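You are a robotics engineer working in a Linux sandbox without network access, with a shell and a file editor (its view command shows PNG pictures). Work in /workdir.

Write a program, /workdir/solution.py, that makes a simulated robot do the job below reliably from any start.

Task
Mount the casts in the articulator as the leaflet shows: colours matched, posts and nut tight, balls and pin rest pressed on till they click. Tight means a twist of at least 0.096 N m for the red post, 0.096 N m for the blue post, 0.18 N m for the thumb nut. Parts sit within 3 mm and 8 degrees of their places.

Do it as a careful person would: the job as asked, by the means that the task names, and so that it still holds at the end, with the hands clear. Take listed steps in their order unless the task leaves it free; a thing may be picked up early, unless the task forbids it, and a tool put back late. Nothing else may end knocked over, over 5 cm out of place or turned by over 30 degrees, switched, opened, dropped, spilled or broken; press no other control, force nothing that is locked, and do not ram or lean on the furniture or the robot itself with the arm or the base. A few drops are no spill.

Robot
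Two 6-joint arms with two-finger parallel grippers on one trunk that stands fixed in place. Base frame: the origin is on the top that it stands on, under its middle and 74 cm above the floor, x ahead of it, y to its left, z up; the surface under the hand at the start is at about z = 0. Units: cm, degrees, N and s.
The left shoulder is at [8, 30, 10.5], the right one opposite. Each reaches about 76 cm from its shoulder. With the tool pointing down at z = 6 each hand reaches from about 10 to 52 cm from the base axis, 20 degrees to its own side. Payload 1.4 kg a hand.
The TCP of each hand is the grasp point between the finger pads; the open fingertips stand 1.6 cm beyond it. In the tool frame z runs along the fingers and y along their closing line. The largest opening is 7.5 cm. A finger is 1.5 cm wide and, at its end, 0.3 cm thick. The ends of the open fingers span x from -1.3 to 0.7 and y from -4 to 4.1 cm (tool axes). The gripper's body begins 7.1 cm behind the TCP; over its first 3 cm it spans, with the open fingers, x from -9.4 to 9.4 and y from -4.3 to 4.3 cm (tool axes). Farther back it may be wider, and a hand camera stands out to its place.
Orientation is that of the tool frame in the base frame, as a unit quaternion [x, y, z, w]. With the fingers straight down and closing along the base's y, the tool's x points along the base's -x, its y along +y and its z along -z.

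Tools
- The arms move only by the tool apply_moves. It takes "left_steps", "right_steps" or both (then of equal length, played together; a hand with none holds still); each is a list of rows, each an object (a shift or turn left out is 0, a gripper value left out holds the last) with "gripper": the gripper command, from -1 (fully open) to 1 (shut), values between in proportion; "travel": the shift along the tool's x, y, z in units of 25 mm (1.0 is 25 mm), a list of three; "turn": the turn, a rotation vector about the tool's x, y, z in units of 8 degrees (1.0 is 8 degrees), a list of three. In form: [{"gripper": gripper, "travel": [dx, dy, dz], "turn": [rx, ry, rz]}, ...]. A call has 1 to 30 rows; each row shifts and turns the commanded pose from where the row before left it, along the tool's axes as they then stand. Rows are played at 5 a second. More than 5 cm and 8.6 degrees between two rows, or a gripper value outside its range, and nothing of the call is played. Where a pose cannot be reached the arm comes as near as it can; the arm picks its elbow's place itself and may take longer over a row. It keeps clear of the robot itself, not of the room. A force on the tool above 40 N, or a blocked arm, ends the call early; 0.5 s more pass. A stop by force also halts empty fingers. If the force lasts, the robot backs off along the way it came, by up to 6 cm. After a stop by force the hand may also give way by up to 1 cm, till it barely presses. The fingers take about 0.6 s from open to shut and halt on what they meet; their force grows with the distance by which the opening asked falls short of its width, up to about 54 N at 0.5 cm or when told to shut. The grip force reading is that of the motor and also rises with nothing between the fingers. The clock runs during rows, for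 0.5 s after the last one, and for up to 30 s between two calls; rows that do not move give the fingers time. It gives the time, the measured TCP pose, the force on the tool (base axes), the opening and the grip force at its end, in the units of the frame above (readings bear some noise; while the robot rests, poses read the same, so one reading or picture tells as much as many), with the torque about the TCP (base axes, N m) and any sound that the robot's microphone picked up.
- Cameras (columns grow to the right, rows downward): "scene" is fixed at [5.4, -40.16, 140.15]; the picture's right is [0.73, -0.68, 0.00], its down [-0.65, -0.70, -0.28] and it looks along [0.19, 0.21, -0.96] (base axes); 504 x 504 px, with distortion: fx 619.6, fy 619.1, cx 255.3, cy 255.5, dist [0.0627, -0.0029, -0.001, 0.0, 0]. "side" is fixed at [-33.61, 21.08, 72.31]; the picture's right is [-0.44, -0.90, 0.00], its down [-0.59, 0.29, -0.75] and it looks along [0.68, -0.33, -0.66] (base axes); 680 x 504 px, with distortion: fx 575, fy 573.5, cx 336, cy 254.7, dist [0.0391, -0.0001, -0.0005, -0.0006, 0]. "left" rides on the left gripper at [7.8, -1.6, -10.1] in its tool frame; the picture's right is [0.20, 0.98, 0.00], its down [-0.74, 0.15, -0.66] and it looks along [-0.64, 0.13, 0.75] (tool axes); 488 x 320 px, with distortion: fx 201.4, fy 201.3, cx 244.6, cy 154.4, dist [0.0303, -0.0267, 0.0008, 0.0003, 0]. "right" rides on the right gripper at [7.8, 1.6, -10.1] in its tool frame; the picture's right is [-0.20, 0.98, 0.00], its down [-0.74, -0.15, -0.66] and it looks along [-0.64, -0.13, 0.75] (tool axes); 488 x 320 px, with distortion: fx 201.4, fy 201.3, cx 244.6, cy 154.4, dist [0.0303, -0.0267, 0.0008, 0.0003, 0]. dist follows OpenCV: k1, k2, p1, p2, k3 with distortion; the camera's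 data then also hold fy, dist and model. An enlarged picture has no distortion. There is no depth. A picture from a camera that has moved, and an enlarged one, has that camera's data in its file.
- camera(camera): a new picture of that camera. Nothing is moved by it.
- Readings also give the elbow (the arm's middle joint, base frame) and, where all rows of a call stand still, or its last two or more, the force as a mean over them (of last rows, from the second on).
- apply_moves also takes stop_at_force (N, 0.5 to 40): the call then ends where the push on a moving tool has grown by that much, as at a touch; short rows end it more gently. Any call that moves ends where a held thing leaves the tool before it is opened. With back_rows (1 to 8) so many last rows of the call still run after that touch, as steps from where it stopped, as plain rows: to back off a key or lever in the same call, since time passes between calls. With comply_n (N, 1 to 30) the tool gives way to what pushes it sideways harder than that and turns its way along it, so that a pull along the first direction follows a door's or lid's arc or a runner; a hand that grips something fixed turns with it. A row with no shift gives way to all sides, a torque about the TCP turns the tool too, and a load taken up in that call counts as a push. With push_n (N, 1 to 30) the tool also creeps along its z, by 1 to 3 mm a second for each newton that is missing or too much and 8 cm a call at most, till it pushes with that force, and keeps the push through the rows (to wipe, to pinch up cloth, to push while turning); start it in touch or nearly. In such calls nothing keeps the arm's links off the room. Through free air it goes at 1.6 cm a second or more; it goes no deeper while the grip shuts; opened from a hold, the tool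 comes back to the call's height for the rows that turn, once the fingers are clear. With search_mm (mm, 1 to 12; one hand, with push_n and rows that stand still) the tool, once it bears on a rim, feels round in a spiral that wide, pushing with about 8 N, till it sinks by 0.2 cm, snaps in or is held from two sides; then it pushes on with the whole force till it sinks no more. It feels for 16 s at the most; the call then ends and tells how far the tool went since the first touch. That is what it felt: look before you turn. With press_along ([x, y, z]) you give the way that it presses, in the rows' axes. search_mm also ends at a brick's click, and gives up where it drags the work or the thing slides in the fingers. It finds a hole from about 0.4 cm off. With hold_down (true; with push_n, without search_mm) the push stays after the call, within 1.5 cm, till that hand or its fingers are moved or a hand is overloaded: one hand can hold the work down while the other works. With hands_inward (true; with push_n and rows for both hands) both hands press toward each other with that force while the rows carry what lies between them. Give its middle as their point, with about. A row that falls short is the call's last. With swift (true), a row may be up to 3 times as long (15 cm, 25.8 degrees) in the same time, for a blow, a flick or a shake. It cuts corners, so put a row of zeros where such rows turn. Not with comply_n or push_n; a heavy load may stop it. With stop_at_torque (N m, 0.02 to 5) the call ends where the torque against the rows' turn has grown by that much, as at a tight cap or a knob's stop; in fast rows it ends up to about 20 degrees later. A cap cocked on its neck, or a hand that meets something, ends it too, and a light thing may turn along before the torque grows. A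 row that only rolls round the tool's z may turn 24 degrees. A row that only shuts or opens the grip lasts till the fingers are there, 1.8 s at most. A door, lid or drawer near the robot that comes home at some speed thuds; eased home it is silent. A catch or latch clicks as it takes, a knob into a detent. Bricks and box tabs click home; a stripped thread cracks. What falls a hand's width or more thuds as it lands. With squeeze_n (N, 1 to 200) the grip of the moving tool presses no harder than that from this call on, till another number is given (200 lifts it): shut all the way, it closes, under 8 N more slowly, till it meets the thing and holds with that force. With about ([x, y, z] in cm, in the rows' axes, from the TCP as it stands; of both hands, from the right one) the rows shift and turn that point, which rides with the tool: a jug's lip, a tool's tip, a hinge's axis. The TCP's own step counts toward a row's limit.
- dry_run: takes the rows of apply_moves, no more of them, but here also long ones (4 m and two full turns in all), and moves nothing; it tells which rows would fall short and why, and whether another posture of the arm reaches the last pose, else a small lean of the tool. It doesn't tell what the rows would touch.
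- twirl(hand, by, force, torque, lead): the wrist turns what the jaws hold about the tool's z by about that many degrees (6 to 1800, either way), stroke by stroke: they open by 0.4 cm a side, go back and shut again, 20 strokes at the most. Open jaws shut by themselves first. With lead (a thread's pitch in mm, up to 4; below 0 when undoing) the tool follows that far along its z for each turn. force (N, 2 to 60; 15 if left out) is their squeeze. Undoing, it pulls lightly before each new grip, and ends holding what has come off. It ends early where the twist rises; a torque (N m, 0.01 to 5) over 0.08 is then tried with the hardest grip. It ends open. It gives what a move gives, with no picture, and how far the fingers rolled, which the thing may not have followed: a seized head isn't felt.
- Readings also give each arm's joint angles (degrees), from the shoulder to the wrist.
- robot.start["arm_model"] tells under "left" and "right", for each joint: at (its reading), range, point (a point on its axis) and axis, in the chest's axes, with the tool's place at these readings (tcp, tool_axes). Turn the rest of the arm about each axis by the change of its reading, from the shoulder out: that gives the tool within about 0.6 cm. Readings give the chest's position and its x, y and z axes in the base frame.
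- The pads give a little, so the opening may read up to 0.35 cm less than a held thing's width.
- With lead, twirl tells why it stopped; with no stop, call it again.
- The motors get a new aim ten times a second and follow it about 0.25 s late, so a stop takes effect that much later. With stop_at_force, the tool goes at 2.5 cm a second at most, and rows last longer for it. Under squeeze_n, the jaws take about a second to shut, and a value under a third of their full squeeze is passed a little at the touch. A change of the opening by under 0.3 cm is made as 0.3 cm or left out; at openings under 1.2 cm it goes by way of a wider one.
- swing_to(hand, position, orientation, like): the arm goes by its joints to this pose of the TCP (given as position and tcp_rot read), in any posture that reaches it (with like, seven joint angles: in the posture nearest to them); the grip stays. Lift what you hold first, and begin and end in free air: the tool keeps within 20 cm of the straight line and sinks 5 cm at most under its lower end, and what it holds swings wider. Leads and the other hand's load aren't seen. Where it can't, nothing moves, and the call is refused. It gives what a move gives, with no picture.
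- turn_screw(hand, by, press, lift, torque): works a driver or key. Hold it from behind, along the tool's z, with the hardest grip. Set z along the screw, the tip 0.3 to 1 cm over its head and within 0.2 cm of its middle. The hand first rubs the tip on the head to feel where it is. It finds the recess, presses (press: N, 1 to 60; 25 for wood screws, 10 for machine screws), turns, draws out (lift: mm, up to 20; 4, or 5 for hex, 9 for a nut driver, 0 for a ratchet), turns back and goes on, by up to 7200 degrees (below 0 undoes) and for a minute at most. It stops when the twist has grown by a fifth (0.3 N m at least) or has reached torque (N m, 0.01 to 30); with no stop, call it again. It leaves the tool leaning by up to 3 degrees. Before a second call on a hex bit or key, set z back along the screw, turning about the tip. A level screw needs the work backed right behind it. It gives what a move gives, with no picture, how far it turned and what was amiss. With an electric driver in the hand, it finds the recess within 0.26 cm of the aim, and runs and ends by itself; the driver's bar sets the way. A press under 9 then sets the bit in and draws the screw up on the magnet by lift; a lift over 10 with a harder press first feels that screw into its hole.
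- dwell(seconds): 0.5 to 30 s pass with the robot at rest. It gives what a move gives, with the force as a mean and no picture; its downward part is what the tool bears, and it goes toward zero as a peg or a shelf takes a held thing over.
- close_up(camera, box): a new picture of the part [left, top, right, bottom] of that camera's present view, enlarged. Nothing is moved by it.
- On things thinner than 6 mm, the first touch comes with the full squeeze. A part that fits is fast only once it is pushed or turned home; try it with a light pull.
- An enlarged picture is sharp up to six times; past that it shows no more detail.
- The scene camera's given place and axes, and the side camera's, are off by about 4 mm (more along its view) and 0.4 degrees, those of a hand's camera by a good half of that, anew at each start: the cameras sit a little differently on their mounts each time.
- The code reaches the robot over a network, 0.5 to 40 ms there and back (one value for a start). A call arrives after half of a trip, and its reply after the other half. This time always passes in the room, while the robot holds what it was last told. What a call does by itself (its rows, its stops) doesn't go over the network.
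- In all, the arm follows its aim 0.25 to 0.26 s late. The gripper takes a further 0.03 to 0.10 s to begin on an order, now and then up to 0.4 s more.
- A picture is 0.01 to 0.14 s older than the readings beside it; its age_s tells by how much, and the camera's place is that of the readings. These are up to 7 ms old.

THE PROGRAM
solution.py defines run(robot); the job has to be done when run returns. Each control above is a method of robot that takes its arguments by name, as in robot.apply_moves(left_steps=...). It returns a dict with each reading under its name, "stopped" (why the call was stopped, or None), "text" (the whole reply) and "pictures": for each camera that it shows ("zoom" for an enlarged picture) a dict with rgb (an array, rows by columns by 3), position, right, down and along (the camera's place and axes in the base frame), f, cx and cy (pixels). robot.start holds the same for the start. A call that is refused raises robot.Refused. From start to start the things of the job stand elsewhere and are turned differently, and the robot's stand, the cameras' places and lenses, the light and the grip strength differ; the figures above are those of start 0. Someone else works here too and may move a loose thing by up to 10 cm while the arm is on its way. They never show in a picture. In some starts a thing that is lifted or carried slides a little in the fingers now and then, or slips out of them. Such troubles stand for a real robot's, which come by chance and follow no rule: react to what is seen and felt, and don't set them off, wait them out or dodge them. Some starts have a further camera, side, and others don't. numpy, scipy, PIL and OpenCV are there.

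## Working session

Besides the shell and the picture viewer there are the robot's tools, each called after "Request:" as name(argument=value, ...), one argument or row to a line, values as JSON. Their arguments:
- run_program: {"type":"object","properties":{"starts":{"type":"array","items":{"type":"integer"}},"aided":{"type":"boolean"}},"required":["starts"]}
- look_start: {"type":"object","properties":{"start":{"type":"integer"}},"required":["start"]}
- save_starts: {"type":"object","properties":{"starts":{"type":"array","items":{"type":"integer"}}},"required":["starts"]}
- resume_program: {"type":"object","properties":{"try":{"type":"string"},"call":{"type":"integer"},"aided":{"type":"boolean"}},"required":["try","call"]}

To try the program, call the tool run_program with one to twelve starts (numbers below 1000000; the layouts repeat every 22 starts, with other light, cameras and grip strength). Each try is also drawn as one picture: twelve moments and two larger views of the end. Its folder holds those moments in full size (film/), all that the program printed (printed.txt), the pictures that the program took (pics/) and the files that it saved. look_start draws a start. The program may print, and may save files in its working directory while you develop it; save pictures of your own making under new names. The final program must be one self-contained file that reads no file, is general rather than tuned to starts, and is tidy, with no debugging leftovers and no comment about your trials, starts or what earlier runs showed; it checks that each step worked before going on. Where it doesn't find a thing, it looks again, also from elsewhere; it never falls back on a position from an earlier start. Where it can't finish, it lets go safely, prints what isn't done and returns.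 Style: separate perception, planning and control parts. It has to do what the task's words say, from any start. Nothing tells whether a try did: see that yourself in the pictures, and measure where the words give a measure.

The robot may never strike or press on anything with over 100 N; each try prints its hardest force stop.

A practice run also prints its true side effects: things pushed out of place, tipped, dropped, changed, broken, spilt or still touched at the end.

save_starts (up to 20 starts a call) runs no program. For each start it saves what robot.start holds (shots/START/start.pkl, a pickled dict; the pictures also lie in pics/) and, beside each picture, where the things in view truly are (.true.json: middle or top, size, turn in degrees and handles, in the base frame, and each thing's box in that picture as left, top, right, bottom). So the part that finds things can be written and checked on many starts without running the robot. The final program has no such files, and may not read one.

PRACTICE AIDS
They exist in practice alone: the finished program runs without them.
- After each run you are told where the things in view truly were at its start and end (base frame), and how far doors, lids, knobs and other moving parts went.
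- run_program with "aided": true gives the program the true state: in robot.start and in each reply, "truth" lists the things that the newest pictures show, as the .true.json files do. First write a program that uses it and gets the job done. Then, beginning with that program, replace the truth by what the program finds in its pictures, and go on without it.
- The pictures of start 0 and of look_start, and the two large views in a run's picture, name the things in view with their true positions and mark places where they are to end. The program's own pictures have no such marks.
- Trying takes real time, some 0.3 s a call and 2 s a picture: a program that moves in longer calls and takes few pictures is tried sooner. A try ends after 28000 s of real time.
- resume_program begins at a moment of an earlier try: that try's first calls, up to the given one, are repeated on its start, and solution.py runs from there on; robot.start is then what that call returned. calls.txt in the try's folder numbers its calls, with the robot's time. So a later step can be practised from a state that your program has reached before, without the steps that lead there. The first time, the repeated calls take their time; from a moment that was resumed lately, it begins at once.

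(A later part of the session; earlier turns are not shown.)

```bash
cd /workdir && cat src/i_job.py src/g_arm.py src/f_steps.py
```

```text
# ======================================================================================
# The job
# ======================================================================================

ATTEMPTS = 7


class Job:
    """Goes through the leaflet's steps, and gets over what goes wrong in each."""

    def __init__(self, robot):
        self.bench = Bench(robot)
        self.belief, self.placed, self.done = self.bench.belief, set(), []

    def survey(self):
        bench = self.bench
        lost = bench.finder.search("scene", [name for name in SHAPES if name not in IN_BOARD])
        for arm in bench.arms.values():
            bench.park(arm, PARKINGS[0])
        bench.find(lost)

    def get_ready(self):
        """Measure the errors of both arms, and slide the base a little if a stud is too near an arm's foot."""
        bench = self.bench
        for side in sorted(set(SIDES) - bench.calibrated, reverse=True):
            bench.use(side)
        leg = None if self.placed or bench.base_slid or self.belief.root(STEPS[0].name) else bench.planner.room_for_posts()
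        if leg:
            bench.slide_base(leg)

    def keep_track(self):
        """Find again whatever has been moved or lost."""
        loose = [n for n in SHAPES if self.belief.frames[n].parent is None]
        known = self.belief.known(loose)
        lost = self.bench.finder.gone(known) + [n for n in loose if n not in known and n not in SCENERY]
        if lost:
            self.bench.find(lost)

    def attempt(self, step):
        bench = self.bench
        self.keep_track()
        self.get_ready()
        if step.name not in self.placed:
            if self.belief.root(step.name) is None:
                bench.fetch(step)
            bench.place(step)
            self.placed.add(step.name)
        if step.turns:
            (Screwing if step.onto[0] == "base" else StackScrewing)(bench, step).run()
        if step.pressed:
            bench.press(step)

    def recover(self, step, trouble, regrip):
        """Get the hand clear, find out where the part is, and put it down if it needs a new grip."""
        bench, name = self.bench, step.name
        arm = bench.arms[bench.planner.working or "left"]
        arm.call("dwell", seconds=0.5)
        held = self.belief.root(name) == arm.side
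        aside, height, _ = bench.astray(step)
        if held and arm.opening > bench.leg.grip.width - 0.7:
            bench.rise(arm, max(step.entry + 1 - height, 1) if aside < 1.5 else 1)
            if regrip or not bench.leg.last:
                self.put_away(name)
        else:
            arm.fingers(min(max(arm.opening, 1) + 1.3, FULL_OPENING))
            bench.rise(arm, 3)
            if held:
                self.find_dropped(step, arm, aside < 0.6)
        if isinstance(trouble, Unseen):
            self.relocate(trouble.name)

    def put_away(self, name, fall=0.0):
        bench = self.bench
        legs = bench.planner.put_away(bench.leg.side, name, bench.leg.grip, fall)
        if legs:
            bench.leave(name, legs[0])

    def find_dropped(self, step, arm, over_seat):
        """A part that slipped out right over its seat may have gone on by itself."""
        bench, name = self.bench, step.name
        if over_seat:
            self.belief.put(name, "base", pose(np.add(step.seat, step.rest * Z)), spread((0.2, 0.2, 0.3), 3))
            bench.check_seated(arm, step)
            self.placed.add(name)
        else:
            bench.finder.lose(name)

    def relocate(self, name):
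        """Search for a thing; one that stood in the board may have been moved with that."""
        self.placed.discard(name)
        if self.belief.frames[name].parent == "board":
            self.bench.find(["board"])
            if self.bench.eyes.look("scene", [name])[name].match > 0.35:
                return
        self.bench.find([name])

    def do(self, step):
        trouble = None
        for attempt in range(ATTEMPTS):
            self.bench.planner.restless = 0.7 * max(attempt - 1, 0)
            try:
                if trouble:
                    self.recover(step, trouble, regrip=attempt % 2 == 0)
                self.attempt(step)
                self.done.append(step.name)
                return
            except Trouble as new:
                trouble = new
        self.give_up(step)
        raise trouble

    def give_up(self, step):
        """Leave the part on the table if it is still in the hand."""
        with contextlib.suppress(Trouble):
            self.recover(step, Trouble(), regrip=True)
        for fall in (0.0, 0.6, 1.2):
            with contextlib.suppress(Trouble):
                if self.belief.root(step.name):
                    self.put_away(step.name, fall)

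    def withdraw(self):
        for arm in self.bench.arms.values():
            with contextlib.suppress(Trouble):
                self.bench.park(arm, PARKINGS[0])


def run(robot):
    job = Job(robot)
    try:
        job.survey()
        for step in STEPS:
            job.do(step)
    except Trouble as trouble:
        print(f"Stopped: {trouble}. Not done: {', '.join(step.name for step in STEPS if step.name not in job.done)}.")
    job.withdraw()


# ======================================================================================
# Control: moving one arm
# ======================================================================================

FRICTION = np.array([0.15, 0.33, 0.33, 0.33, 0.22, 0.18]) * DEG
STIFFNESS = np.array([80, 80, 80, 10, 10, 10]) * 100.0


class Trouble(Exception):
    """A step that did not work out."""


class Halted(Trouble):
    """The robot kept an arm from coming nearer to its own body."""


class Touched(Trouble):
    """An arm met something on its way."""


class Unseen(Trouble):
    """A thing is not where it was believed to be."""

    def __init__(self, name):
        super().__init__(f"the {name} is not where it was")
        self.name = name


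def rows_between(A, B, shift=4.8, turn=8.4 * DEG):
    """Rows of apply_moves that take the commanded pose from A to B."""
    distance, angle = gap(A, B)
    way = between(A, B, np.linspace(0, 1, int(max(distance / shift, angle / turn)) + 2))
    return [{"travel": (s[:3] / 2.5).tolist(), "turn": (s[3:] / (8 * DEG)).tolist()}
            for s in step_of(inverse(way[:-1]) @ way[1:])]


class Arm:
    """Moves one hand to true poses, in spite of the errors of its readings and of friction."""

    def __init__(self, robot, side, belief, eyes, guard):
        self.robot, self.side, self.belief, self.eyes, self.guard = robot, side, belief, eyes, guard
        self.hand = belief.hands[side]
        self.chain, self.reading = self.hand.chain, robot.start
        self.aim, self.droop = reading_pose(robot.start, side), np.zeros(6)
        self.aim_known = self.leaning = False

    @property
    def pose(self):
        return self.hand.pose

    @property
    def opening(self):
        return self.reading[f"{self.side}_grip_width"]

    @property
    def force(self):
        return np.array(self.reading.get(f"{self.side}_mean force", self.reading[f"{self.side}_contact_force"]))

    @property
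    def twist(self):
        """The torque about the upright that works against a clockwise turn, with the joints' friction in it."""
        return self.reading[f"{self.side}_wrist_torque"][2]

    def call(self, control, **arguments):
        try:
            self.reading = getattr(self.robot, control)(**arguments)
        except self.robot.Refused as refusal:
            self.lose_aim()
            raise Trouble(f"the robot refused a move: {refusal}") from refusal
        for side in SIDES:
            self.belief.follow(side, self.reading)
            self.eyes.openings[side] = self.reading[f"{side}_grip_width"]
        if self.reading["stopped"] or "out of reach" in self.reading["text"]:
            self.lose_aim()
        if "left the tool" in (self.reading["stopped"] or ""):
            raise Trouble(f"a part slipped out of the {self.side} hand")
        leant, self.leaning = self.leaning, " leant on " in self.reading["text"]
        if self.leaning and not leant:
            raise Touched(f"the {self.side} arm touched something")
        short = re.search(r"short by ([\d.]+) cm and ([\d.]+) deg", self.reading["text"])
        if short and "would meet" in self.reading["text"]:
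            self.guard.note_halt(self.hand.joints, self.opening)
            raise Halted(f"the {self.side} arm came too near to the robot")
        if short and (float(short[1]) > 1 or float(short[2]) > 4):
            raise Trouble(f"the {self.side} arm fell {short[0]}rees")
        return self.reading

    def lose_aim(self):
        """After a stop or a control that moves by itself, the commanded pose is only roughly known."""
        self.aim, self.aim_known = self.chain.forward(self.hand.joints + self.droop), False

    def regain_aim(self):
        if not self.aim_known:
            self.aim = self.chain.forward(self.chain.within(self.hand.joints + self.droop))
            with contextlib.suppress(Trouble):
                self.call("swing_to", hand=self.side, position=self.aim[:3, 3].tolist(),
                          orientation=Rotation.from_matrix(self.aim[:3, :3]).as_quat().tolist(),
                          like=self.reading[f"{self.side}_joint angles"])
                self.aim_known = not self.reading["stopped"]

    def command(self, postures, gripper=None):
        """Command these postures one after the other."""
        aims = [self.aim, *self.chain.forward(self.chain.within(np.array(postures)))]
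        rows = [(row, b) for a, b in zip(aims, aims[1:]) for row in rows_between(a, b)]
        for first in range(0, len(rows), 30):
            steps = [row if gripper is None else dict(row, gripper=gripper) for row, _ in rows[first:first + 30]]
            self.aim = aims[-1]
            if self.call("apply_moves", **{f"{self.side}_steps": steps})["stopped"]:
                raise Touched(f"the {self.side} arm was {self.reading['stopped']}")

    def _postures(self, way):
        """The postures for true poses that lead on from here in small steps."""
        postures, slack = self.hand.joints_for(way)
        if slack.min() < -5 * DEG or np.abs(np.diff(postures, axis=0, prepend=[self.hand.joints])).max() > 25 * DEG:
            raise Trouble(f"the {self.side} arm does not reach there")
        return postures

    def _lead(self, goal):
        """The readings at which the joints are truly at goal, and how far the command must lead them."""
        way = goal - self.hand.joints - self.hand.play
        goal = goal - np.clip(self.hand.play - 5 * way, -self.hand.PLAY, self.hand.PLAY)
        return goal, self.droop + np.clip(2.3 * (goal - self.hand.joints), -FRICTION, FRICTION)

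    def travel(self, route, opening=None):
        """Follow a route of postures through free air."""
        self.regain_aim()
        way = np.vstack([route[:1]] + [joint_way(a, b, 0.5)[1:] for a, b in zip(route, route[1:])])
        poses = self.chain.forward(way)
        steps = step_of(inverse(poses[:-1]) @ poses[1:])
        effort = np.r_[0, np.cumsum(np.maximum(norm(steps[:, :3]) / 4.2, norm(steps[:, 3:]) / (7.6 * DEG)) + 1e-6)]
        paces = np.convolve(np.ones(int(effort[-1]) + 1), (0.3, 0.4, 0.3))
        marks = np.cumsum(paces) * effort[-1] / paces.sum()
        postures = np.array([np.interp(marks, effort, column) for column in way.T]).T
        lead = self.droop + np.clip(np.diff(postures, axis=0, prepend=way[:1]), -FRICTION, FRICTION)
        try:
            self.command(postures + lead, None if opening is None else gripper_value(opening))
        except Touched:
            self.back_out(way)
            raise

    def back_out(self, way):
        """Go back a little along a way on which the arm has met something, and shun that posture from now on."""
        met = self.hand.joints
        here = norm((way - met) * JOINT_WEIGHTS).argmin()
        self.command(way[max(here - 15, 0):here + 1:3][::-1] + self.droop)
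        if norm((self.hand.joints - met) * JOINT_WEIGHTS) > 4:
            self.guard.touches.append(met)

    def glide(self, T, pace=1.0, learn=True):
        """Move straight to the true pose T, by pace cm a row at most."""
        distance, angle = gap(self.pose, T)
        count = int(max(distance / pace, angle / (4 * DEG))) + 1
        way = self._postures(between(self.pose, T, np.arange(1, count + 1) / count))
        goal, lead = self._lead(way[-1])
        self.command(way + (goal - way[-1]) + lead)
        if learn:
            self.droop += 0.45 * np.clip(goal - self.hand.joints, -0.6 * DEG, 0.6 * DEG)

    def _give(self, joints, at, force):
        """How far the command must lie beyond postures for a point of the tool to push down with a force."""
        return -force * self.chain.rates(joints + self.hand.joint_errors(joints), at)[..., 2, :] / STIFFNESS

    def trace(self, way, push=0.0):
        """Follow true poses that lie a row apart, pushing down with a force."""
        postures = self._postures(way)
        lead = self.droop + np.clip(2 * np.diff(postures, axis=0), -FRICTION, FRICTION)
        self.command(postures[1:] + lead + self._give(postures[1:], (0, 0, 0), push))

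    def bear_down(self, T, at, force):
        """Aim at the true pose T, and so far beyond it that a point of the tool pushes down with that force."""
        joints = self.hand.joints_for(T)[0]
        self.command([joints + self.droop + self._give(joints, at, force)] * 2)

    def settle(self, T, at=(0, 0, 0), within=(0.06, 0.15), tries=5, pace=1.0):
        """Glide till a point of the tool is where T puts it, within a level and an upright tolerance."""
        for _ in range(tries):
            miss = point(T, at) - point(self.pose, at)
            if norm(miss[:2]) < within[0] and abs(miss[2]) < within[1] and gap(self.pose, T)[1] < 0.8 * DEG:
                return
            self.glide(T, pace)

    def fingers(self, opening, **options):
        return self.call("apply_moves", **{f"{self.side}_steps": [{"gripper": gripper_value(opening)}]}, **options)


def gripper_value(opening):
    return float(np.clip(1 - 2 * opening / FULL_OPENING, -1, 1))
# ======================================================================================
# Planning: the leaflet's steps
# ======================================================================================


@dataclass
class Step:
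    """How one part goes on. Its seat is given in the base's frame, and the heights count from there.

    The part first meets what it goes onto at the height entry, and sinks to the height rest;
    it may be let go so much higher as it falls by itself. One that is screwed goes on by so many
    turns, till it bears the twist (N m).
    """
    name: str
    seat: tuple
    onto: tuple
    entry: float
    rest: float = 0.0
    falls: float = 0.25
    lift: float = 1.5
    squeeze: float = 20.0
    pressed: bool = False
    turns: int = 0
    twist: float = 0.0


STEPS = [
    Step("blue post", (5.5, 5.8, 1.5), ("base",), 1.2, 0.42, lift=2.0, squeeze=25, turns=4, twist=0.096),
    Step("red post", (-5.5, 5.8, 1.5), ("base",), 1.2, 0.42, lift=2.0, squeeze=25, turns=4, twist=0.096),
    Step("beam", (0, 5.8, 8.3), ("base", "red post", "blue post"), 2.0, squeeze=30),
    Step("blue ball", (5.5, 5.8, 9.3), ("blue post", "beam"), 1.0, 0.2, 0.55, squeeze=35, pressed=True),
    Step("red ball", (-5.5, 5.8, 9.3), ("red post", "beam"), 1.0, 0.2, 0.55, squeeze=35, pressed=True),
    Step("green plate", (0, 0, 1.5), ("base",), 0.6),
    Step("pin rest", (0, -6.8, 1.5), ("base",), 0.7, 0.2, pressed=True),
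    Step("lower cast", (0, 0, 2.5), ("green plate",), 0.6),
    Step("wax bite", (0, 0.55, 5.8), ("lower cast",), 0.5, squeeze=4),
    Step("upper cast", (0, 0, 6.4), ("wax bite", "lower cast"), 0.7),
    Step("orange plate", (0, 0, 10.15), ("upper cast",), 0.6),
    Step("upper arm", (0, 0, 10.85), ("orange plate", "red ball", "blue ball"), 2.1, squeeze=40),
    Step("incisal pin", (0, -6.8, 2.7), ("upper arm",), 9.6, lift=3.5, squeeze=30),
    Step("thumb nut", (0, 0, 12.05), ("orange plate", "upper arm"), 1.15, 0.57, turns=6, twist=0.18),
]
SEATS = {"base": np.eye(4)} | {step.name: pose(step.seat) for step in STEPS}
```

```bash
cd /workdir && cat src/f_planner.py
```

```text
# ======================================================================================
# Planning: grips and moves
# ======================================================================================

PAD = np.array([(x, 0, z) for z in np.arange(1.55, -1.6, -0.1) for x in np.arange(0.55, max(-1.5, 0.9 * z - 1.95), -0.1)])


@dataclass
class Grip:
    """A pose of the tool in a part's frame, the part's width between the pads, and a penalty.

    With a skew the hand comes turned about the upright, and the closing fingers turn the part.
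    They also level it, as they always close along a level line.
    """
    pose: np.ndarray
    width: float
    cost: float = 0.0
    spare: float = 1.3
    skew: float = 0.0

    @property
    def opening(self):
        return min(self.width + self.spare, FULL_OPENING)

    def on(self, T):
        """Where the tool goes for this grip on a part at the pose T."""
        tool = T @ self.pose
        levelling = turn_onto(tool[:3, 1], unit(tool[:3, 1] * (1, 1, 0)))
        return turned(tool, rot(self.skew * Z) @ levelling, tool[:3, 3])


def grips_at(centre, heights, width, yaws=(0,), tilts=range(-50, 51, 10), cost=0.0):
    """Grips whose pads close on an upright line of a part, between two heights.

    At yaw 0 they close along the part's y. A tilt turns the tool about its closing line.
    """
    out = []
    for tilt in tilts:
        lean = DOWN @ rot(tilt * DEG * Y)
        pad = PAD @ lean.T
        lift = heights[0] - pad[:, 2].min()
        ahead = -pad[pad[:, 2] + lift < heights[1] + 0.01, 0].mean() if tilt else 0.0
        out += [Grip(flat_pose(*centre, yaw * DEG) @ pose((ahead, 0, lift), lean), width, cost) for yaw in yaws]
    return out


def side_grips(heights, width):
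    """Grips on a round part that lies on its side, with the fingertips just clear of the table."""
    out = []
    for tilt in (45, 50, 55, 60, 70, 80, 90, 100, 110, 120, 130, 135):
        for side in (1, -1):
            lean = DOWN @ rot(side * tilt * DEG * Y)
            pad = PAD @ lean.T
            ahead = -side * (width / 2 - 0.2 - (-side * pad[:, 0]).max())
            touching = pad[np.abs(pad[:, 0] + ahead) < 0.1, 2]
            lift = max(np.mean(heights) - touching.mean(), (heights[0] - pad[:, 2].min()) if tilt < 90 else -np.inf)
            out.append(Grip(pose((ahead, 0, lift), lean), width, 0.3))
    return out


def end_grips(length):
    """Grips on both ends of a short round part that lies on its side."""
    lying = pose(length / 2 * Z, np.array([-Y, Z, -X]).T)
    return [Grip(lying @ grip.pose, length, 1.0) for grip in grips_at((0, 0), (-0.65, 0.5), length, both_ways(0))]


def tip_presses(centre, radius):
    """Poses in which the nearly shut fingertips bear on a ball, or with radius 0 on a flat top."""
    out = []
    for tilt in range(-20, 21, 5):
        lean = DOWN @ rot(tilt * DEG * Y)
        tip = (-0.5 * np.sign(tilt) * (radius == 0), 0, 1.55 + 0.9 * radius)
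        out.append(Grip(pose(centre - lean @ tip, lean), 0.0, abs(tilt) / 10, 0.6))
    return out


def both_ways(*yaws):
    return [yaw + half for yaw in yaws for half in (0, 180)]


def cast_grips(heights):
    return grips_at((0, 0), heights, 5.6, both_ways(0)) + grips_at((0, 1.4), heights, 6.65, both_ways(90), cost=0.5)


def outline_grips(outline, heights):
    """Grips across a flat part, at all the yaws at which its two farthest ends lie opposite each other."""
    out = []
    for yaw in range(0, 360, 10):
        turn = rot(yaw * DEG * Z)[:2, :2]
        seen = outline @ turn
        ends = np.array([np.average(seen, 0, np.exp(side * seen[:, 1] / 0.1)) for side in (1, -1)])
        offset, width = np.ptp(ends, axis=0)
        if offset < 1.3:
            out += grips_at(turn @ ends.mean(0), heights, width, [yaw], cost=0.5 + offset)
    return out


ANY_YAW = range(0, 360, 15)
GRIPS = {
    "base": grips_at((0, 0.5), (0.5, 1.5), 6.4, both_ways(90)) + grips_at((0, -4), (0.5, 1.5), 6.4, both_ways(90), cost=0.5),
    "red post": grips_at((0, 0), (4.2, 6.7), 1.8, tilts=range(-70, 71, 10)) + side_grips((4.2, 6.7), 1.8),
    "beam": grips_at((0, 0), (0.15, 1.0), 2.2),
    "red ball": grips_at((0, 0), (0.25, 1.3), 1.8) + side_grips((0.15, 1.3), 1.8),
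    "green plate": grips_at((0, 0), (0.2, 1.0), 5.6, ANY_YAW),
    "pin rest": grips_at((0, 0), (0.25, 1.2), 3.0),
    "lower cast": cast_grips((0.9, 2.3)),
    "wax bite": grips_at((0, -0.2), (0.15, 1.0), 5.1, both_ways(0)) + grips_at((0, 1.0), (0.15, 1.0), 6.6, both_ways(90), cost=0.5),
    "upper cast": cast_grips((2.0, 3.7)),
    "upper arm": grips_at((0, 2.6), (0.45, 1.2), 2.4, both_ways(90)),
    "incisal pin": grips_at((0, 0), (10.0, 11.6), 1.4, tilts=range(-35, 16, 5))
    + grips_at((0, 0), (10.0, 11.6), 1.4, tilts=(-60, -50, -40, 30, 40, 50), cost=4) + side_grips((10.0, 11.6), 1.4),
    "thumb nut": grips_at((0, 0), (0.3, 1.6), 2.8),
}
GRIPS.update({"blue post": GRIPS["red post"], "blue ball": GRIPS["red ball"], "orange plate": GRIPS["green plate"]})
OFF_CENTRE_GRIPS = {
    "red ball": end_grips(2.58),
    "blue ball": end_grips(2.58),
    "upper arm": [g for x in (-2.7, 2.7) for g in grips_at((x, 5.78), (0.45, 1.2), 2.4, both_ways(0))],
    "beam": [g for x in (-3.5, 3.5) for g in grips_at((x, 0), (0.15, 1.0), 2.2)],
}
OUTLINE_GRIPS = {"lower cast": outline_grips(CAST, (0.9, 2.3)), "wax bite": outline_grips(BITE, (0.15, 1.0)),
                 "upper cast": outline_grips(CAST, (2.0, 3.7))}
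SCREW_GRIPS = {name: grips_at((0, 0), heights, width, tilts=(0, 5, -5, 10, -10, 20, -20, 30, -30, 40, -40, 50, -50)) for name, heights, width in (
    ("red post", (4.2, 6.7), 1.8), ("blue post", (4.2, 6.7), 1.8), ("thumb nut", (0.3, 1.6), 2.8))}
PRESSES = {"red ball": tip_presses(1.88 * Z, 0.7), "blue ball": tip_presses(1.88 * Z, 0.7), "pin rest": tip_presses(1.2 * Z, 0)}


def alike(name, T):
    """The turns about its own z that leave a part at the pose T as it is; on its side, y ends level."""
    if name not in ROUND_PARTS:
        yaws = np.array([0, np.pi][:1 + (name == "beam")])
    elif lies(T):
        yaws = np.arctan2(T[2, 1], T[2, 0]) + np.array([0, np.pi])
    else:
        yaws = np.array(ANY_YAW) * DEG - yaw_of(T)
    return pose(rotation=rot(yaws[:, None] * Z))


def all_grips(name, T):
    """Every grip on a part at the pose T, also those that only serve to shift it."""
    skews = range(-30, 31, 10) if lies(T) or name not in ROUND_PARTS else [0]
    return OUTLINE_GRIPS.get(name) or [
        replace(g, pose=turn @ g.pose, skew=skew * DEG, spare=g.spare + abs(skew) / 20, cost=g.cost + abs(skew) / 10)
        for turn in alike(name, T) for g in GRIPS[name] + OFF_CENTRE_GRIPS.get(name, []) for skew in skews]


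def solid_box(solid, margin):
    """The centre, half sizes and corner radius of a box around a solid."""
    halves = np.ptp(solid.corners, axis=0) / 2
    corners = np.abs(solid.corners - solid.centre)[:, :2]
    rounding = max(r for r in np.linspace(0, halves[:2].min(), 9)
                   if norm(np.maximum(corners - halves[:2] + r, 0)).max() < r + 0.06)
    return solid.centre, halves + margin, rounding + margin


def box_balls(centre, halves, rounding):
    radius = max(halves.min(), 0.6)
    inner = np.maximum(halves - radius, 0)
    places = np.array(list(itertools.product(*(np.linspace(-h, h, int(np.ceil(h / radius)) + 1) for h in inner))))
    flat = np.maximum(np.abs(places[:, :2]) - halves[:2] + rounding, 0)
    excess = np.maximum(norm(flat) - max(rounding - radius, 0), 0) * (rounding > radius)
    places[:, :2] -= np.sign(places[:, :2]) * unit(flat) * excess[:, None]
    return np.c_[centre + places, np.full(len(places), radius)]


BOXES = {name: [solid_box(s, 0.4 * (name in SCENERY)) for s in shape.solids] for name, shape in SHAPES.items()}
BALLS = {name: np.vstack([box_balls(*box) for box in boxes]) for name, boxes in BOXES.items() if name not in SCENERY}


PARKINGS = np.array([(swing, -22, 106, 75, 90, 0) for swing in (-15, -30, -45)] + [(-60, 15, 80, 60, 90, 0)]) * DEG
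CAUTIONS = 0.6, 0.1, -0.4
RELAY_COST = 3.0
SIGHT_LINE = np.linspace((7.8, 0, -10, 0), (3.8, 0, -2.5, 0), 6)


@dataclass
class Leg:
    """One carry: the hand, its grip, the pose to put the part in, and whether that is its seat."""
    side: str
    grip: Grip
    goal: np.ndarray
    cost: float
    last: bool = False


class Planner:
    """Finds postures, routes and grips that keep clear of everything that is known."""

    def __init__(self, belief, finder):
        self.belief, self.finder, self.working = belief, finder, None
        self.passed = np.vstack([arm_balls(hand, side, np.array([hand.joints, PARKINGS[0]]), FULL_OPENING).reshape(-1, 4)
                                 for side, hand in belief.hands.items()])
        self.guards = {side: Guard(hand.chain, side) for side, hand in belief.hands.items()}
        self.obstacles = [(MAST_POSE @ pose(45 * Z), (2.6, 2.6, 45), 2.6), (pose(), (5.3, 5.3, 5), 5.3), (pose(), (4.3, 4.3, 11), 4.3)]
        self.caution, self.parking = CAUTIONS[0], PARKINGS[0]
        self.restless, self.random = 0.0, np.random.default_rng(0)

    def somehow(self, *plans):
        """What one of these ways of planning finds, as cautiously and with the idle arm as little aside as will do."""
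        for self.caution, plan, self.parking in itertools.product(CAUTIONS, plans, PARKINGS):
            found = plan()
            if found is not None:
                return found
        self.caution, self.parking = CAUTIONS[0], PARKINGS[0]
        return None

    def keeps_in(self, side, joints):
        """Whether an arm stays over the table, or where it has been; there is no telling what stands beyond."""
        known = Area(np.vstack([self.finder.table.corners, self.passed[:, :3]]))
        return known.depth(arm_balls(self.belief.hands[side], side, joints, FULL_OPENING)).min() > -2

    def parked(self, side):
        return self.parking if self.keeps_in(side, self.parking) else PARKINGS[0]

    def held(self, side):
        return [n for n in SHAPES if self.belief.root(n) == side]

    def load(self, side):
        """Balls that fill what a hand holds, in tool axes."""
        loads = [placed_balls(self.belief.frames[n].pose, BALLS[n]) for n in self.held(side)]
        return np.vstack(loads) if loads else None

    def room(self, side, moved=None, parked=False):
        """What one arm has to keep clear of, now or once the other is parked; moved gives other poses for some things."""
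        poses = {n: self.belief.pose(n) for n in self.belief.known(SHAPES) if self.belief.root(n) is None}
        poses.update(moved or {})
        boxes = [(T @ pose(centre), halves, rounding) for n, T in poses.items() if T is not None
                 for centre, halves, rounding in BOXES[n]]
        for other, hand in self.belief.hands.items():
            boxes += [(T @ pose(hand.chain.foot), (3.7, 10.1, 6.7), 0.1) for T in (np.eye(4), hand.footing)]
            if other != side:
                boxes.append((pose(hand.chain.foot + (0, 0, 7)), (5.5, 5.5, 8), 5.5))
                balls = arm_balls(hand, other, self.parked(other) if parked else hand.joints, FULL_OPENING)
                boxes += [(pose(b[:3]), (b[3] + 4,) * 3, b[3] + 4) for b in balls[balls[:, 3] > 0.75][::2]]
        return Room(boxes + self.obstacles)

    def clearance(self, side, room, joints, opening, load=None, table=0.0):
        balls = arm_balls(self.belief.hands[side], side, joints, opening, load)
        balls[..., :LINK_BALLS, 3] += 0.4 + self.caution
        guard = self.guards[side].clearance(joints, opening) - self.caution
        return np.minimum(room.clearance(balls, table), guard)

    def route(self, side, goal, opening):
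        """Postures that lead the arm, with what it holds, to the posture goal."""
        hand, room, load = self.belief.hands[side], self.room(side), self.load(side)
        if self.clearance(side, room, goal[None], opening, load)[0] < -0.5:
            raise Trouble(f"something is in the {side} arm's way")

        def draw(random):
            for reach in (0.15, 0.3, 0.5, 0.9, 1.3):
                low, high = np.minimum(hand.joints, goal) - reach, np.maximum(hand.joints, goal) + reach
                yield from hand.chain.within(random.uniform(low, high, (60, 6)), 3 * DEG)

        for margin in (2.5, 1.2):
            route = find_route(hand.joints, goal, lambda q: self.clearance(side, room, q, opening, load), draw, margin)
            if route is not None:
                return np.array(route)
        raise Trouble(f"the {side} arm finds no free way")

    def eased(self, side, T):
        """The posture for a pose, with the tool leaning outward as far as the wrist needs it."""
        hand = self.belief.hands[side]
        axis = unit(np.cross(T[:3, 3] - hand.chain.foot, Z))
        joints, slack = hand.joints_for(np.array([turned(T, rot(a * DEG * axis), T[:3, 3]) for a in range(0, 50, 3)]))
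        return joints[np.argmax(slack > 2 * DEG)] if slack.max() > 2 * DEG else None

    def over(self, side, T, heights, opening):
        """The posture at the first of these heights over a pose that the arm reaches freely, or else at the last."""
        room, load = self.room(side), self.load(side)
        for height in heights:
            joints = self.eased(side, shifted(T, height * Z))
            if joints is not None and self.clearance(side, room, joints[None], opening, load)[0] > 0:
                break
        return joints

    def tool_costs(self, side, tools, openings, room, lift):
        """How bad each pose of the tool is for a hand that comes to it from above; inf where it won't do."""
        hand = self.belief.hands[side]
        costs = np.full(len(tools), np.inf)
        use = np.flatnonzero(tools[:, 2, 2] < -0.2)
        if not len(use):
            return costs
        ways = [hand.joints_for(shifted(tools[use], height * Z)) for height in (0, lift)]
        slack = np.min([s for _, s in ways], 0)
        for opening in np.unique(openings[use][slack > 1.5 * DEG]):
            pick = np.flatnonzero((slack > 1.5 * DEG) & (openings[use] == opening))
            low, high = (q[pick] for q, _ in ways)
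            free = self.clearance(side, room, low, opening, table=0.45)
            for share in (0.5, 1):
                still = free > 0.15
                if still.any():
                    free[still] = np.minimum(free[still], self.clearance(side, room, (low + share * (high - low))[still], opening))
            hidden = 2 * (1.2 - room.clearance(placed_balls(tools[use[pick]], SIGHT_LINE), np.inf)).clip(0, 1.5)
            costs[use[pick]] = np.where(free > 0.15, 0.5 / free.clip(0.1) + 6 * DEG / slack[pick] + hidden, np.inf)
        return costs + np.arccos(-tools[:, 2, 2].clip(-1, 1)) / (40 * DEG)

    def grip_costs(self, side, name, grips, T, lift, among=None):
        """For each grip on a part at the pose T: how bad it is, and the best turn of it about the part."""
        turns = alike(name, T)
        among = np.arange(len(grips)) if among is None else np.flatnonzero(among)
        tools = T @ turns @ np.array([grips[k].pose for k in among])[:, None]
        openings = np.repeat([grips[k].opening for k in among], len(turns))
        costs = np.full((len(grips), len(turns)), np.inf)
        room = self.room(side, {name: T}, parked=True)
        costs[among] = self.tool_costs(side, tools.reshape(-1, 4, 4), openings, room, lift).reshape(len(among), -1)
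        costs += self.restless * self.random.random(costs.shape[0])[:, None]
        return costs.min(1) + [g.cost / 2 for g in grips], turns[costs.argmin(1)]

    def viewpoint(self, side, target, roll, distance=10):
        """A free posture from which a hand's camera sees a point, with the tool rolled by that much."""
        hand, room = self.belief.hands[side], self.room(side, parked=True)
        outward = np.arctan2(*(target - hand.chain.foot)[1::-1])
        for farther, lean in itertools.product((0, 4, 8, 14, 20), (10, 20, 30, 0, 40, 50, -10)):
            R = rot(outward * Z) @ rot(-lean * DEG * Y) @ DOWN @ rot(roll * DEG * Z)
            joints, slack = hand.joints_for(pose(target - R @ (4.9 - 0.29 * (distance + farther), 0, distance + farther), R))
            if slack > 3 * DEG and self.clearance(side, room, joints[None], FULL_OPENING)[0] > 4 and self.keeps_in(side, joints):
                return joints
        return None

    def aside(self, side, joints, opening):
        """A free posture like this one, but with the camera swung round the tool for a second view."""
        hand = self.belief.hands[side]
        rolls = np.outer(np.array([55, 45, 35]) * DEG, [1, -1]).ravel() * np.sign(hand.joints[5] - joints[5] + 1e-6)
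        postures = joints + np.outer(rolls, np.eye(6)[5])
        free = self.clearance(side, self.room(side), postures, opening, self.load(side))
        fine = (free > 1.2) & (hand.chain.slack(postures) > 1.5 * DEG)
        return postures[fine.argmax()] if fine.any() else None

    def approach(self, name, grips):
        """The hand and the grip that come best to just over a part, or None."""
        raised = [replace(g, pose=shifted(g.pose, 0.6 * Z)) for g in grips]
        ways = {side: self.grip_costs(side, name, raised, self.belief.pose(name), 0.5) for side in SIDES}
        side = min(SIDES, key=lambda s: ways[s][0].min() + self.change_cost(s))
        costs, turns = ways[side]
        k = costs.argmin()
        return (side, replace(grips[k], pose=turns[k] @ grips[k].pose)) if np.isfinite(costs[k]) else None

    def change_cost(self, side):
        return 0.0 if side == self.working else 0.5

    def sweep(self, name, T, grips):
        """The hand, the grip and the angle of the longest clockwise stroke that turns a part at T."""
        yaws = -np.arange(0, 720, 6) * DEG
        turns = pose(rotation=rot(yaws[:, None] * Z))
        strokes = []
        for side, grip in itertools.product(SIDES, grips):
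            room = self.room(side, {name: T}, parked=True)
            costs = self.tool_costs(side, T @ turns[:60] @ grip.pose, np.full(60, grip.opening), room, 0.6)
            fine = np.tile(costs < 6, 2)
            for first in np.flatnonzero(fine[:60] & ~np.roll(fine, 1)[:60]):
                count = np.argmin(fine[first:])
                worth = min(count, 34) * (1 - 0.12 * (costs[(first + np.arange(count)) % 60].mean() + self.change_cost(side)))
                first, count = first + max(count - 34, 0) // 2, min(count, 34)
                strokes.append((worth, side, replace(grip, pose=turns[first] @ grip.pose), (count - 1) * 6 * DEG))
        return max(strokes, key=lambda s: s[0])[1:] if strokes else None

    def handy_rests(self, name, T, sides, near):
        """For each of a few places that these hands reach well: the free poses in which a part at T may be left there."""
        spots = grid_of([(8, -45), (52, 46)], 3.0)
        spots = spots[self.finder.table.depth(spots) > 5 + SHAPES[name].radius]
        rests = pose(level(spots, 0))[:, None] @ resting_poses(name, T)
        balls, free, awkward = placed_balls(rests.reshape(-1, 4, 4), BALLS[name]), np.inf, 0.05 * norm(spots - near[:2])
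        for side in sides:
            room, outward = self.room(side, {name: None}, True), spots - self.belief.hands[side].chain.foot[:2]
            free = np.minimum(free, room.clearance(balls, np.inf).reshape(len(spots), -1))
            tools = pose(level(spots, 3), rot(np.arctan2(*outward.T[::-1])[:, None] * Z) @ rot(-10 * DEG * Y) @ DOWN)
            awkward += (np.abs(norm(outward) - 34) + self.tool_costs(side, tools, np.full(len(spots), 5.0), room, 3)) / len(sides)
        order = np.argsort(awkward - 2 * free.mean(1))
        order = order[np.isfinite(awkward[order]) & (free[order].max(1) > 2)]
        return [rests[k][free[k] > 2] for k in order[spread_out(spots[order], 7, 6)]]

    def transfer(self, name, T, goal, lift, drop):
        """The first leg of a part's way from T to its goal: straight there, or to a rest on the table for a new grip."""
        grips = GRIPS[name]
        takes = {side: self.grip_costs(side, name, grips, T, lift) for side in SIDES}
        gives = {side: self.grip_costs(side, name, grips, goal, drop) for side in SIDES}

        def leg(side, take, give, to):
            costs = take[0] + give[0]
            k = costs.argmin()
            grip = replace(grips[k], pose=take[1][k] @ grips[k].pose)
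            return Leg(side, grip, to @ give[1][k] @ inverse(take[1][k]), costs[k], to is goal)

        plans = [[leg(side, takes[side], gives[side], goal)] for side in SIDES]

        def cost(plan):
            return sum(one.cost for one in plan) + RELAY_COST * (len(plan) - 1) + self.change_cost(plan[0].side)

        for first, second in sorted(itertools.product(SIDES, SIDES), key=lambda p: takes[p[0]][0].min() + gives[p[1]][0].min()):
            floor = takes[first][0].min() + gives[second][0].min() + RELAY_COST + 2
            if min(map(cost, plans)) <= floor + 1:
                break
            for rests in self.handy_rests(name, T, {first, second}, goal[:3, 3]):
                if min(map(cost, plans)) <= floor + 1:
                    break
                for rest in rests:
                    put = self.grip_costs(first, name, grips, rest, 1.5, np.isfinite(takes[first][0]))
                    if np.isfinite(put[0].min()):
                        again = self.grip_costs(second, name, grips, rest, 1.5, np.isfinite(gives[second][0]))
                        plans.append([leg(first, takes[first], put, rest), leg(second, again, gives[second], goal)])
        best = min(plans, key=cost)
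        return best[0] if np.isfinite(cost(best)) else None

    def put_away(self, side, name, grip, fall=0.0):
        """Legs that take a part in this grip to handy places on the table, or so little over it; the best first."""
        T, room, legs = self.belief.pose(name), self.room(side, {name: None}, True), []
        for rest in itertools.chain(*self.handy_rests(name, T, [side], T[:3, 3])):
            rests = rest @ alike(name, np.eye(4))
            costs = self.tool_costs(side, shifted(rests @ grip.pose, fall * Z), np.full(len(rests), grip.opening), room, 1.5)
            costs[np.abs((rests @ grip.pose)[:, 2, 1]) > 0.14] = np.inf
            legs.append(Leg(side, grip, rests[costs.argmin()], costs.min()))
        return sorted((leg for leg in legs if np.isfinite(leg.cost)), key=lambda leg: leg.cost)

    def bring_nearer(self, name, T, goal, lift, drop):
        """A leg that takes a part, by whatever grip reaches it, to a place from where it can go on; or None."""
        grips, own = all_grips(name, T), {name: None if name in OUTLINE_GRIPS else T}
        tools, openings = np.array([g.on(T) for g in grips]), np.array([g.opening for g in grips])
        costs = np.array([self.tool_costs(side, tools, openings, self.room(side, own, True), lift) for side in SIDES])
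        costs += [g.cost + self.restless * self.random.random() for g in grips]
        best = zip(*np.unravel_index(np.argsort(costs, None)[:min(np.isfinite(costs).sum(), 3)], costs.shape))
        legs = (leg for hand, k in best for leg in self.put_away(SIDES[hand], name, grips[k])[:24:2])
        return next((leg for leg in legs if self.transfer(name, leg.goal, goal, 1.5, drop)), None)

    def room_for_posts(self):
        """Where a stud is too near an arm's foot to screw a post on: a leg that slides the base a little. Else None."""
        T, feet = self.belief.pose("base"), np.array([hand.chain.foot for hand in self.belief.hands.values()])

        def room_at(B):
            return norm(carry(B, np.array([step.seat for step in STEPS[:2]]))[:, None] - feet).min()

        if room_at(T) > 12.5:
            return None
        middle, room = point(T, SHAPES["base"].centre), self.room("left", {"base": None}, True)
        goals = [shifted(turned(T, rot(yaw * DEG * Z), middle), shift)
                 for shift in level(np.vstack([circle(3.4)[::2], circle(2)[::5]]), 0) for yaw in range(-18, 19, 6)]
        for goal in sorted(goals, key=room_at, reverse=True)[:40]:
            if room.clearance(placed_balls(between(T, goal, (0.5, 1)), BALLS["base"]), np.inf).min() > 0.8:
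                leg = self.somehow(lambda: self.transfer("base", T, goal, 1.5, 1.5))
                if leg and leg.last:
                    return leg
        return None

    def next_leg(self, step, seat):
        task = step.name, self.belief.pose(step.name), seat, step.lift, step.entry + 0.7
        return self.somehow(lambda: self.transfer(*task), lambda: self.bring_nearer(*task))


def spread_out(spots, apart, count):
    """The numbers of the first few spots that lie this far apart."""
    out = []
    for k, spot in enumerate(spots):
        if len(out) < count and (norm(spots[out] - spot) >= apart).all():
            out.append(k)
    return out


def resting_poses(name, T):
    """The poses in which a part that is now at T may be left on the table, with its middle over the origin."""
    yaws = np.arange(0, 360, 45) * DEG
    count = 0 if name == "incisal pin" else 1 if name in ROUND_PARTS else 4 if name == "beam" else 8
    standing = [flat_pose(0, 0, yaw) for yaw in yaws[:count]]
    may_lie = name == "incisal pin" or lies(T) and name in ROUND_PARTS
    return np.array(standing + [lying_pose(name, 0, 0, yaw) for yaw in yaws if may_lie])
```

```bash
cd /workdir && cat dev/lg.sh; V=1 W=200 dev/lg.sh 045_start179 282 470 | head -120
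```

```text
#!/bin/bash
# lg.sh run [from pattern] [to pattern]: short log ; V=1 for glides, V=2 also looks
f=$(ls -d /workdir/runs/$1*|head -1)/log.txt
case ${V:-0} in 0) x="     look \|CHECKP\|glide:\|bear \|fingers \||take\||lower\|surprise\|trace";; 1) x="     look \|CHECKP";; *) x=CHECKP;; esac
sed -n "/${2:-.}/,/${3:-NOTHING}/p" $f | grep -v "$x" | cut -c1-${W:-150}
[282 424s]    plan leg(left grip(tilt 60 skew -10) [38.91 42.91  0.89] c1.7 relay) -14.999999999999998
[282 424s] ||take left blue ball grip(tilt 60 skew -10)
[284 430s]      surprise blue ball as left sees it 128
[284 430s]      surprise blue ball as left sees it 104
[284 430s]      surprise blue ball as left sees it 71
[284 430s]      surprise blue ball as left sees it 39
[287 433s]       at truth blue ball shows 1.00 score 0.42 top [ 0.41 68.32 37.36  4.32]
[287 433s]       at truth blue ball shows 1.00 score 0.44 top [ 0.49 68.76 37.8   5.89]
[287 433s]       at truth blue ball shows 1.00 score 0.36 top None
[287 433s]    search left 1 lost ['blue ball']
[288 433s] |||||TROUBLE in glide : the left arm does not reach there @ ['glide', '_postures']
[288 433s] |recover blue ball the left arm does not reach there
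[289 436s]    astray 31.11 -8.47 94.4
[290 437s]    fingers 4.83 0.1 {}
[292 439s]    plan leg(left grip(tilt 50 skew -10) [25.09  2.09  0.89] c2.4 relay) -14.999999999999998
[292 439s] ||take left blue ball grip(tilt 50 skew -10)
[301 449s]      surprise blue ball as left sees it 26
[305 452s]   truth blue ball [67.1, 37.0, 0.9] yaw -137.0 tilt 90 [0.0, 1.8] belief [67.53 37.2   0.79] yaw -136.9 tilt 92.9
[306 453s]    fingers 1.71 34.4 {'squeeze_n': 35}
[309 455s]    in hand [-0.01 -0.01 -0.01 -0.2   2.07 -0.14]
[309 455s] |||set_down left blue ball .
[314 464s]    glide: miss [-0.15  0.24  0.21] F [-0.5  0.4  2.2] (0.0, 89)
[315 466s]    glide: miss [-0.16  0.2   0.56] F [-1.9  2.   2.4] (0.0, 89)
[315 466s]   truth blue ball [25.2, 3.3, 0.9] yaw -167.0 tilt 89 [0.0, 1.9] belief [25.84  3.2   0.97] yaw 45.1 tilt 90.0
[316 467s]    fingers 3.61 0.0 {}
[318 468s]   truth blue ball [25.3, 3.2, 0.9] yaw 77.0 tilt 90 [0.0, 1.8] belief [25.88  3.    0.89] yaw 44.9 tilt 90.0
[318 468s]    plan leg(left grip(tilt -70) [46.41 16.21  9.3 ] c4.7 last) -14.999999999999998
[318 468s] ||take left blue ball grip(tilt -70)
[323 477s]       at truth blue ball shows 0.94 score 0.95 top [ 0.94 26.05  3.18  0.79]
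[323 477s]       at truth blue ball shows 0.88 score 0.99 top [ 0.97 25.61  3.18  0.79]
[323 477s]       at truth blue ball shows 1.00 score 0.82 top [ 0.84 26.28  3.41  1.96]
[324 477s]      surprise blue ball as left sees it 174
[324 477s]    search left 1 lost []
[337 490s]   truth blue ball [25.3, 3.2, 0.9] yaw 77.0 tilt 90 [0.0, 1.8] belief [25.96  3.16  0.87] yaw 45.7 tilt 107.0
[338 491s]    fingers 1.41 28.5 {'squeeze_n': 35}
[339 492s]     > apply_moves {'stopped': 'stopped in row 2 (left hand): the held thing left the tool; the commanded pose is now the measured one', 'stopped in row 2 (left hand)': 'the held thing left 
[339 492s] ||||TROUBLE in glide : a part slipped out of the left hand @ ['glide', 'command', 'call']
[339 492s] |recover blue ball a part slipped out of the left hand
[340 494s]    astray 25.62 -7.29 108.5
[341 494s]    fingers 2.32 0.1 {}
[343 496s] ||find [blue ball]
[344 496s]       at truth blue ball shows 0.06 score 0.64 top [ 0.74 69.01 -7.57  0.79]
[344 496s]       at truth blue ball shows 0.03 score 0.68 top [ 0.73 41.12  3.94  0.  ]
[344 496s]       at truth blue ball shows 0.06 score 0.68 top [ 0.79 56.98  9.44  1.57]
[349 496s]    search scene 1 lost ['blue ball']
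[350 496s]       at truth blue ball shows 0.83 score 0.96 top [ 0.94 26.51  2.17  0.79]
[350 496s]       at truth blue ball shows 0.76 score 0.95 top [ 0.95 26.51  2.17  0.79]
[350 496s]       at truth blue ball shows 0.71 score 0.79 top [ 0.79 25.52  1.77  4.71]
[351 496s]    search left 1 lost []
[351 496s]    plan leg(left grip(tilt -110) [25.09 -8.09  0.89] c3.0 relay) -14.999999999999998
[351 496s] ||take left blue ball grip(tilt -110)
[354 508s]      surprise blue ball as left sees it 256
[354 508s]      surprise blue ball as left sees it 191
[354 508s]      surprise blue ball as left sees it 116
[354 508s]      surprise blue ball as left sees it 58
[354 508s]      surprise blue ball as left sees it 26
[369 520s]   truth blue ball [26.1, 2.3, 0.9] yaw -46.0 tilt 90 [-0.3, 2.1] belief [26.7   2.07  0.96] yaw 39.2 tilt 90.0
[370 521s]    fingers 1.75 33.3 {'squeeze_n': 35}
[372 522s]    in hand [ 0.11  0.09 -0.16  4.27 -0.02 -1.17]
[372 522s] |||set_down left blue ball .
[377 529s]    glide: miss [ 0.35 -0.94  0.18] F [-0.7 -1.6  2.3] (-0.3, 88)
[378 530s]    glide: miss [ 0.36 -0.91  0.49] F [-0.3 -0.5  3.6] (-0.3, 88)
[378 530s]   truth blue ball [25.7, -9.8, 1.0] yaw -138.0 tilt 88 [-0.3, 2.3] belief [26.38 -9.95  0.95] yaw -46.0 tilt 87.5
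[379 531s]    fingers 3.12 0.1 {}
[381 532s]   truth blue ball [25.9, -9.7, 0.9] yaw -135.0 tilt 90 [-0.2, 2.0] belief [26.57 -9.78  0.89] yaw -45.0 tilt 90.0
[381 532s]    plan leg(right grip(tilt -90) [32.91 -6.91  0.89] c2.6 relay) -14.999999999999998
[382 539s] ||take right blue ball grip(tilt -90)
[391 548s]   truth blue ball [25.9, -9.7, 0.9] yaw -135.0 tilt 90 [-0.2, 2.0] belief [26.52 -9.78  0.89] yaw -45.1 tilt 90.0
[392 550s]    fingers 1.75 33.9 {'squeeze_n': 35}
[394 551s]    in hand [ 0.03 -0.01 -0.02  0.05 -0.18 -0.29]
[394 551s] |||set_down right blue ball .
[398 559s]    glide: miss [-0.12 -0.04  0.02] F [-0.6 -0.5  1.6] (-0.2, 91)
[399 560s]    glide: miss [-0.11 -0.05  0.37] F [-0.1  0.5  2.8] (-0.2, 91)
[399 560s]   truth blue ball [31.3, -6.0, 0.9] yaw 47.0 tilt 91 [-0.2, 2.0] belief [31.91 -6.05  0.84] yaw 134.7 tilt 90.0
[400 561s]    fingers 3.12 0.4 {}
[402 562s]   truth blue ball [31.3, -6.0, 0.9] yaw 45.0 tilt 90 [-0.2, 2.0] belief [31.93 -6.05  0.89] yaw 135.0 tilt 90.0
[402 562s]    plan leg(right grip(tilt -70) [46.3  16.16  9.3 ] c5.0 last) -14.999999999999998
[402 562s] ||take right blue ball grip(tilt -70)
[407 567s]       at truth blue ball shows 0.61 score 0.96 top [ 0.93 32.16 -5.92  2.36]
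[407 567s]       at truth blue ball shows 0.70 score 0.99 top [ 0.98 32.16 -5.92  2.36]
[407 567s]       at truth blue ball shows 0.77 score 0.86 top [ 0.86 31.74 -5.69  3.93]
[408 567s]    search right 1 lost []
[413 572s]   truth blue ball [31.3, -6.0, 0.9] yaw 45.0 tilt 90 [-0.2, 2.0] belief [31.81 -6.01  0.87] yaw 132.7 tilt 107.0
[414 574s]    fingers 1.71 32.5 {'squeeze_n': 35}
[416 575s]      surprise blue ball as right sees it 67
[416 575s]      surprise blue ball as right sees it 55
[416 575s]      surprise blue ball as right sees it 40
[416 575s]      surprise blue ball as right sees it 24
[416 575s]    in hand [ 0.35  0.04 -0.21  0.01 -9.79  1.25]
[416 575s] |||lower right blue ball .
[429 586s]    = blue ball: true xy [0.08 0.09] z [10.6, 13.5] yaw -106 tilt 8 | belief [-0.01 -0.07  1.41] yaw 59.0 tilt 0.2
[430 588s]    glide: miss [0.13 0.18 0.55] F [3.  2.7 2.3] (10.3, 9)
[431 588s]    sank to 1.06 [-0. -0.  0.] 10.3 9
[432 589s]    glide: miss [-0.09 -0.1  -0.19] F [-1.7 -1.3 -2.7] (10.3, 8)
[435 590s]    = blue ball: true xy [0.16 0.22] z [10.4, 13.3] yaw -106 tilt 8 | belief [-0.01 -0.05  1.15] yaw 58.8 tilt 0.5
[436 591s]    glide: miss [0.11 0.1  0.4 ] F [-3.4 -3.2  1.7] (10.3, 9)
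[437 591s]    sank to 1.00 [-0. -0.  0.] 10.3 9
[438 592s]    glide: miss [0.05 0.07 0.15] F [-5.3 -5.7 -1.1] (10.8, 9)
[443 595s]    = blue ball: true xy [0.16 0.22] z [10.7, 13.6] yaw -106 tilt 8 | belief [0.   0.01 1.47] yaw 59.1 tilt 0.2
[444 596s]    glide: miss [0.13 0.17 0.47] F [0.6 1.5 1.8] (10.3, 9)
[445 596s]    sank to 1.01 [-0. -0.  0.] 10.3 9
[446 597s]    glide: miss [-0.   -0.02 -0.29] F [-3.5 -3.6 -1.6] (10.3, 9)
[451 600s]    = blue ball: true xy [0.16 0.22] z [10.4, 13.3] yaw -106 tilt 8 | belief [-0.   -0.01  1.16] yaw 58.7 tilt 0.0
[452 601s]    glide: miss [0.11 0.15 0.46] F [ 0.3 -0.2  2.7] (10.3, 9)
[453 601s]    sank to 0.99 [-0. -0.  0.] 10.3 9
[454 602s]    glide: miss [-0.06 -0.09 -0.19] F [5.1 6.7 0.4] (10.4, 8)
[459 604s]    = blue ball: true xy [0.25 0.24] z [10.4, 13.3] yaw -106 tilt 7 | belief [ 0.05 -0.05  1.16] yaw 58.6 tilt 0.4
[460 606s]    glide: miss [0.07 0.18 0.49] F [2.4 1.3 2.3] (10.3, 9)
[461 606s]    sank to 0.99 [-0. -0.  0.] 10.3 9
[462 607s]    glide: miss [-0.02 -0.02 -0.26] F [ 1.2  0.2 -2.5] (10.3, 9)
[466 609s]    = blue ball: true xy [0.16 0.22] z [10.6, 13.4] yaw -106 tilt 8 | belief [-0.01 -0.03  1.31] yaw 58.8 tilt 0.2
[467 610s]    glide: miss [0.06 0.12 0.43] F [-0.9 -0.1  2.8] (10.3, 8)
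[468 610s]    sank to 0.98 [-0. -0.  0.] 10.3 8
[469 611s]    glide: miss [-0.08 -0.02 -0.28] F [-0.9 -1.2 -0.7] (10.3, 8)
[478 616s]    = blue ball: true xy [0.13 0.31] z [10.6, 13.5] yaw -106 tilt 7 | belief [-0.04  0.01  1.36] yaw 59.0 tilt 0.1
[479 618s]    glide: miss [0.12 0.1  0.48] F [0.9 1.7 1.4] (10.3, 8)
[480 618s]    sank to 0.99 [-0.   -0.03  0.  ] 10.3 8
[481 619s]    glide: miss [-0.02 -0.05 -0.2 ] F [-3.6 -4.6 -3.2] (10.4, 8)
[486 621s]    = blue ball: true xy [0.13 0.31] z [10.4, 13.3] yaw -106 tilt 7 | belief [-0.06 -0.01  1.14] yaw 58.8 tilt 0.1
[487 623s]    glide: miss [0.21 0.07 0.42] F [-0.5 -0.1  2. ] (10.3, 8)
```

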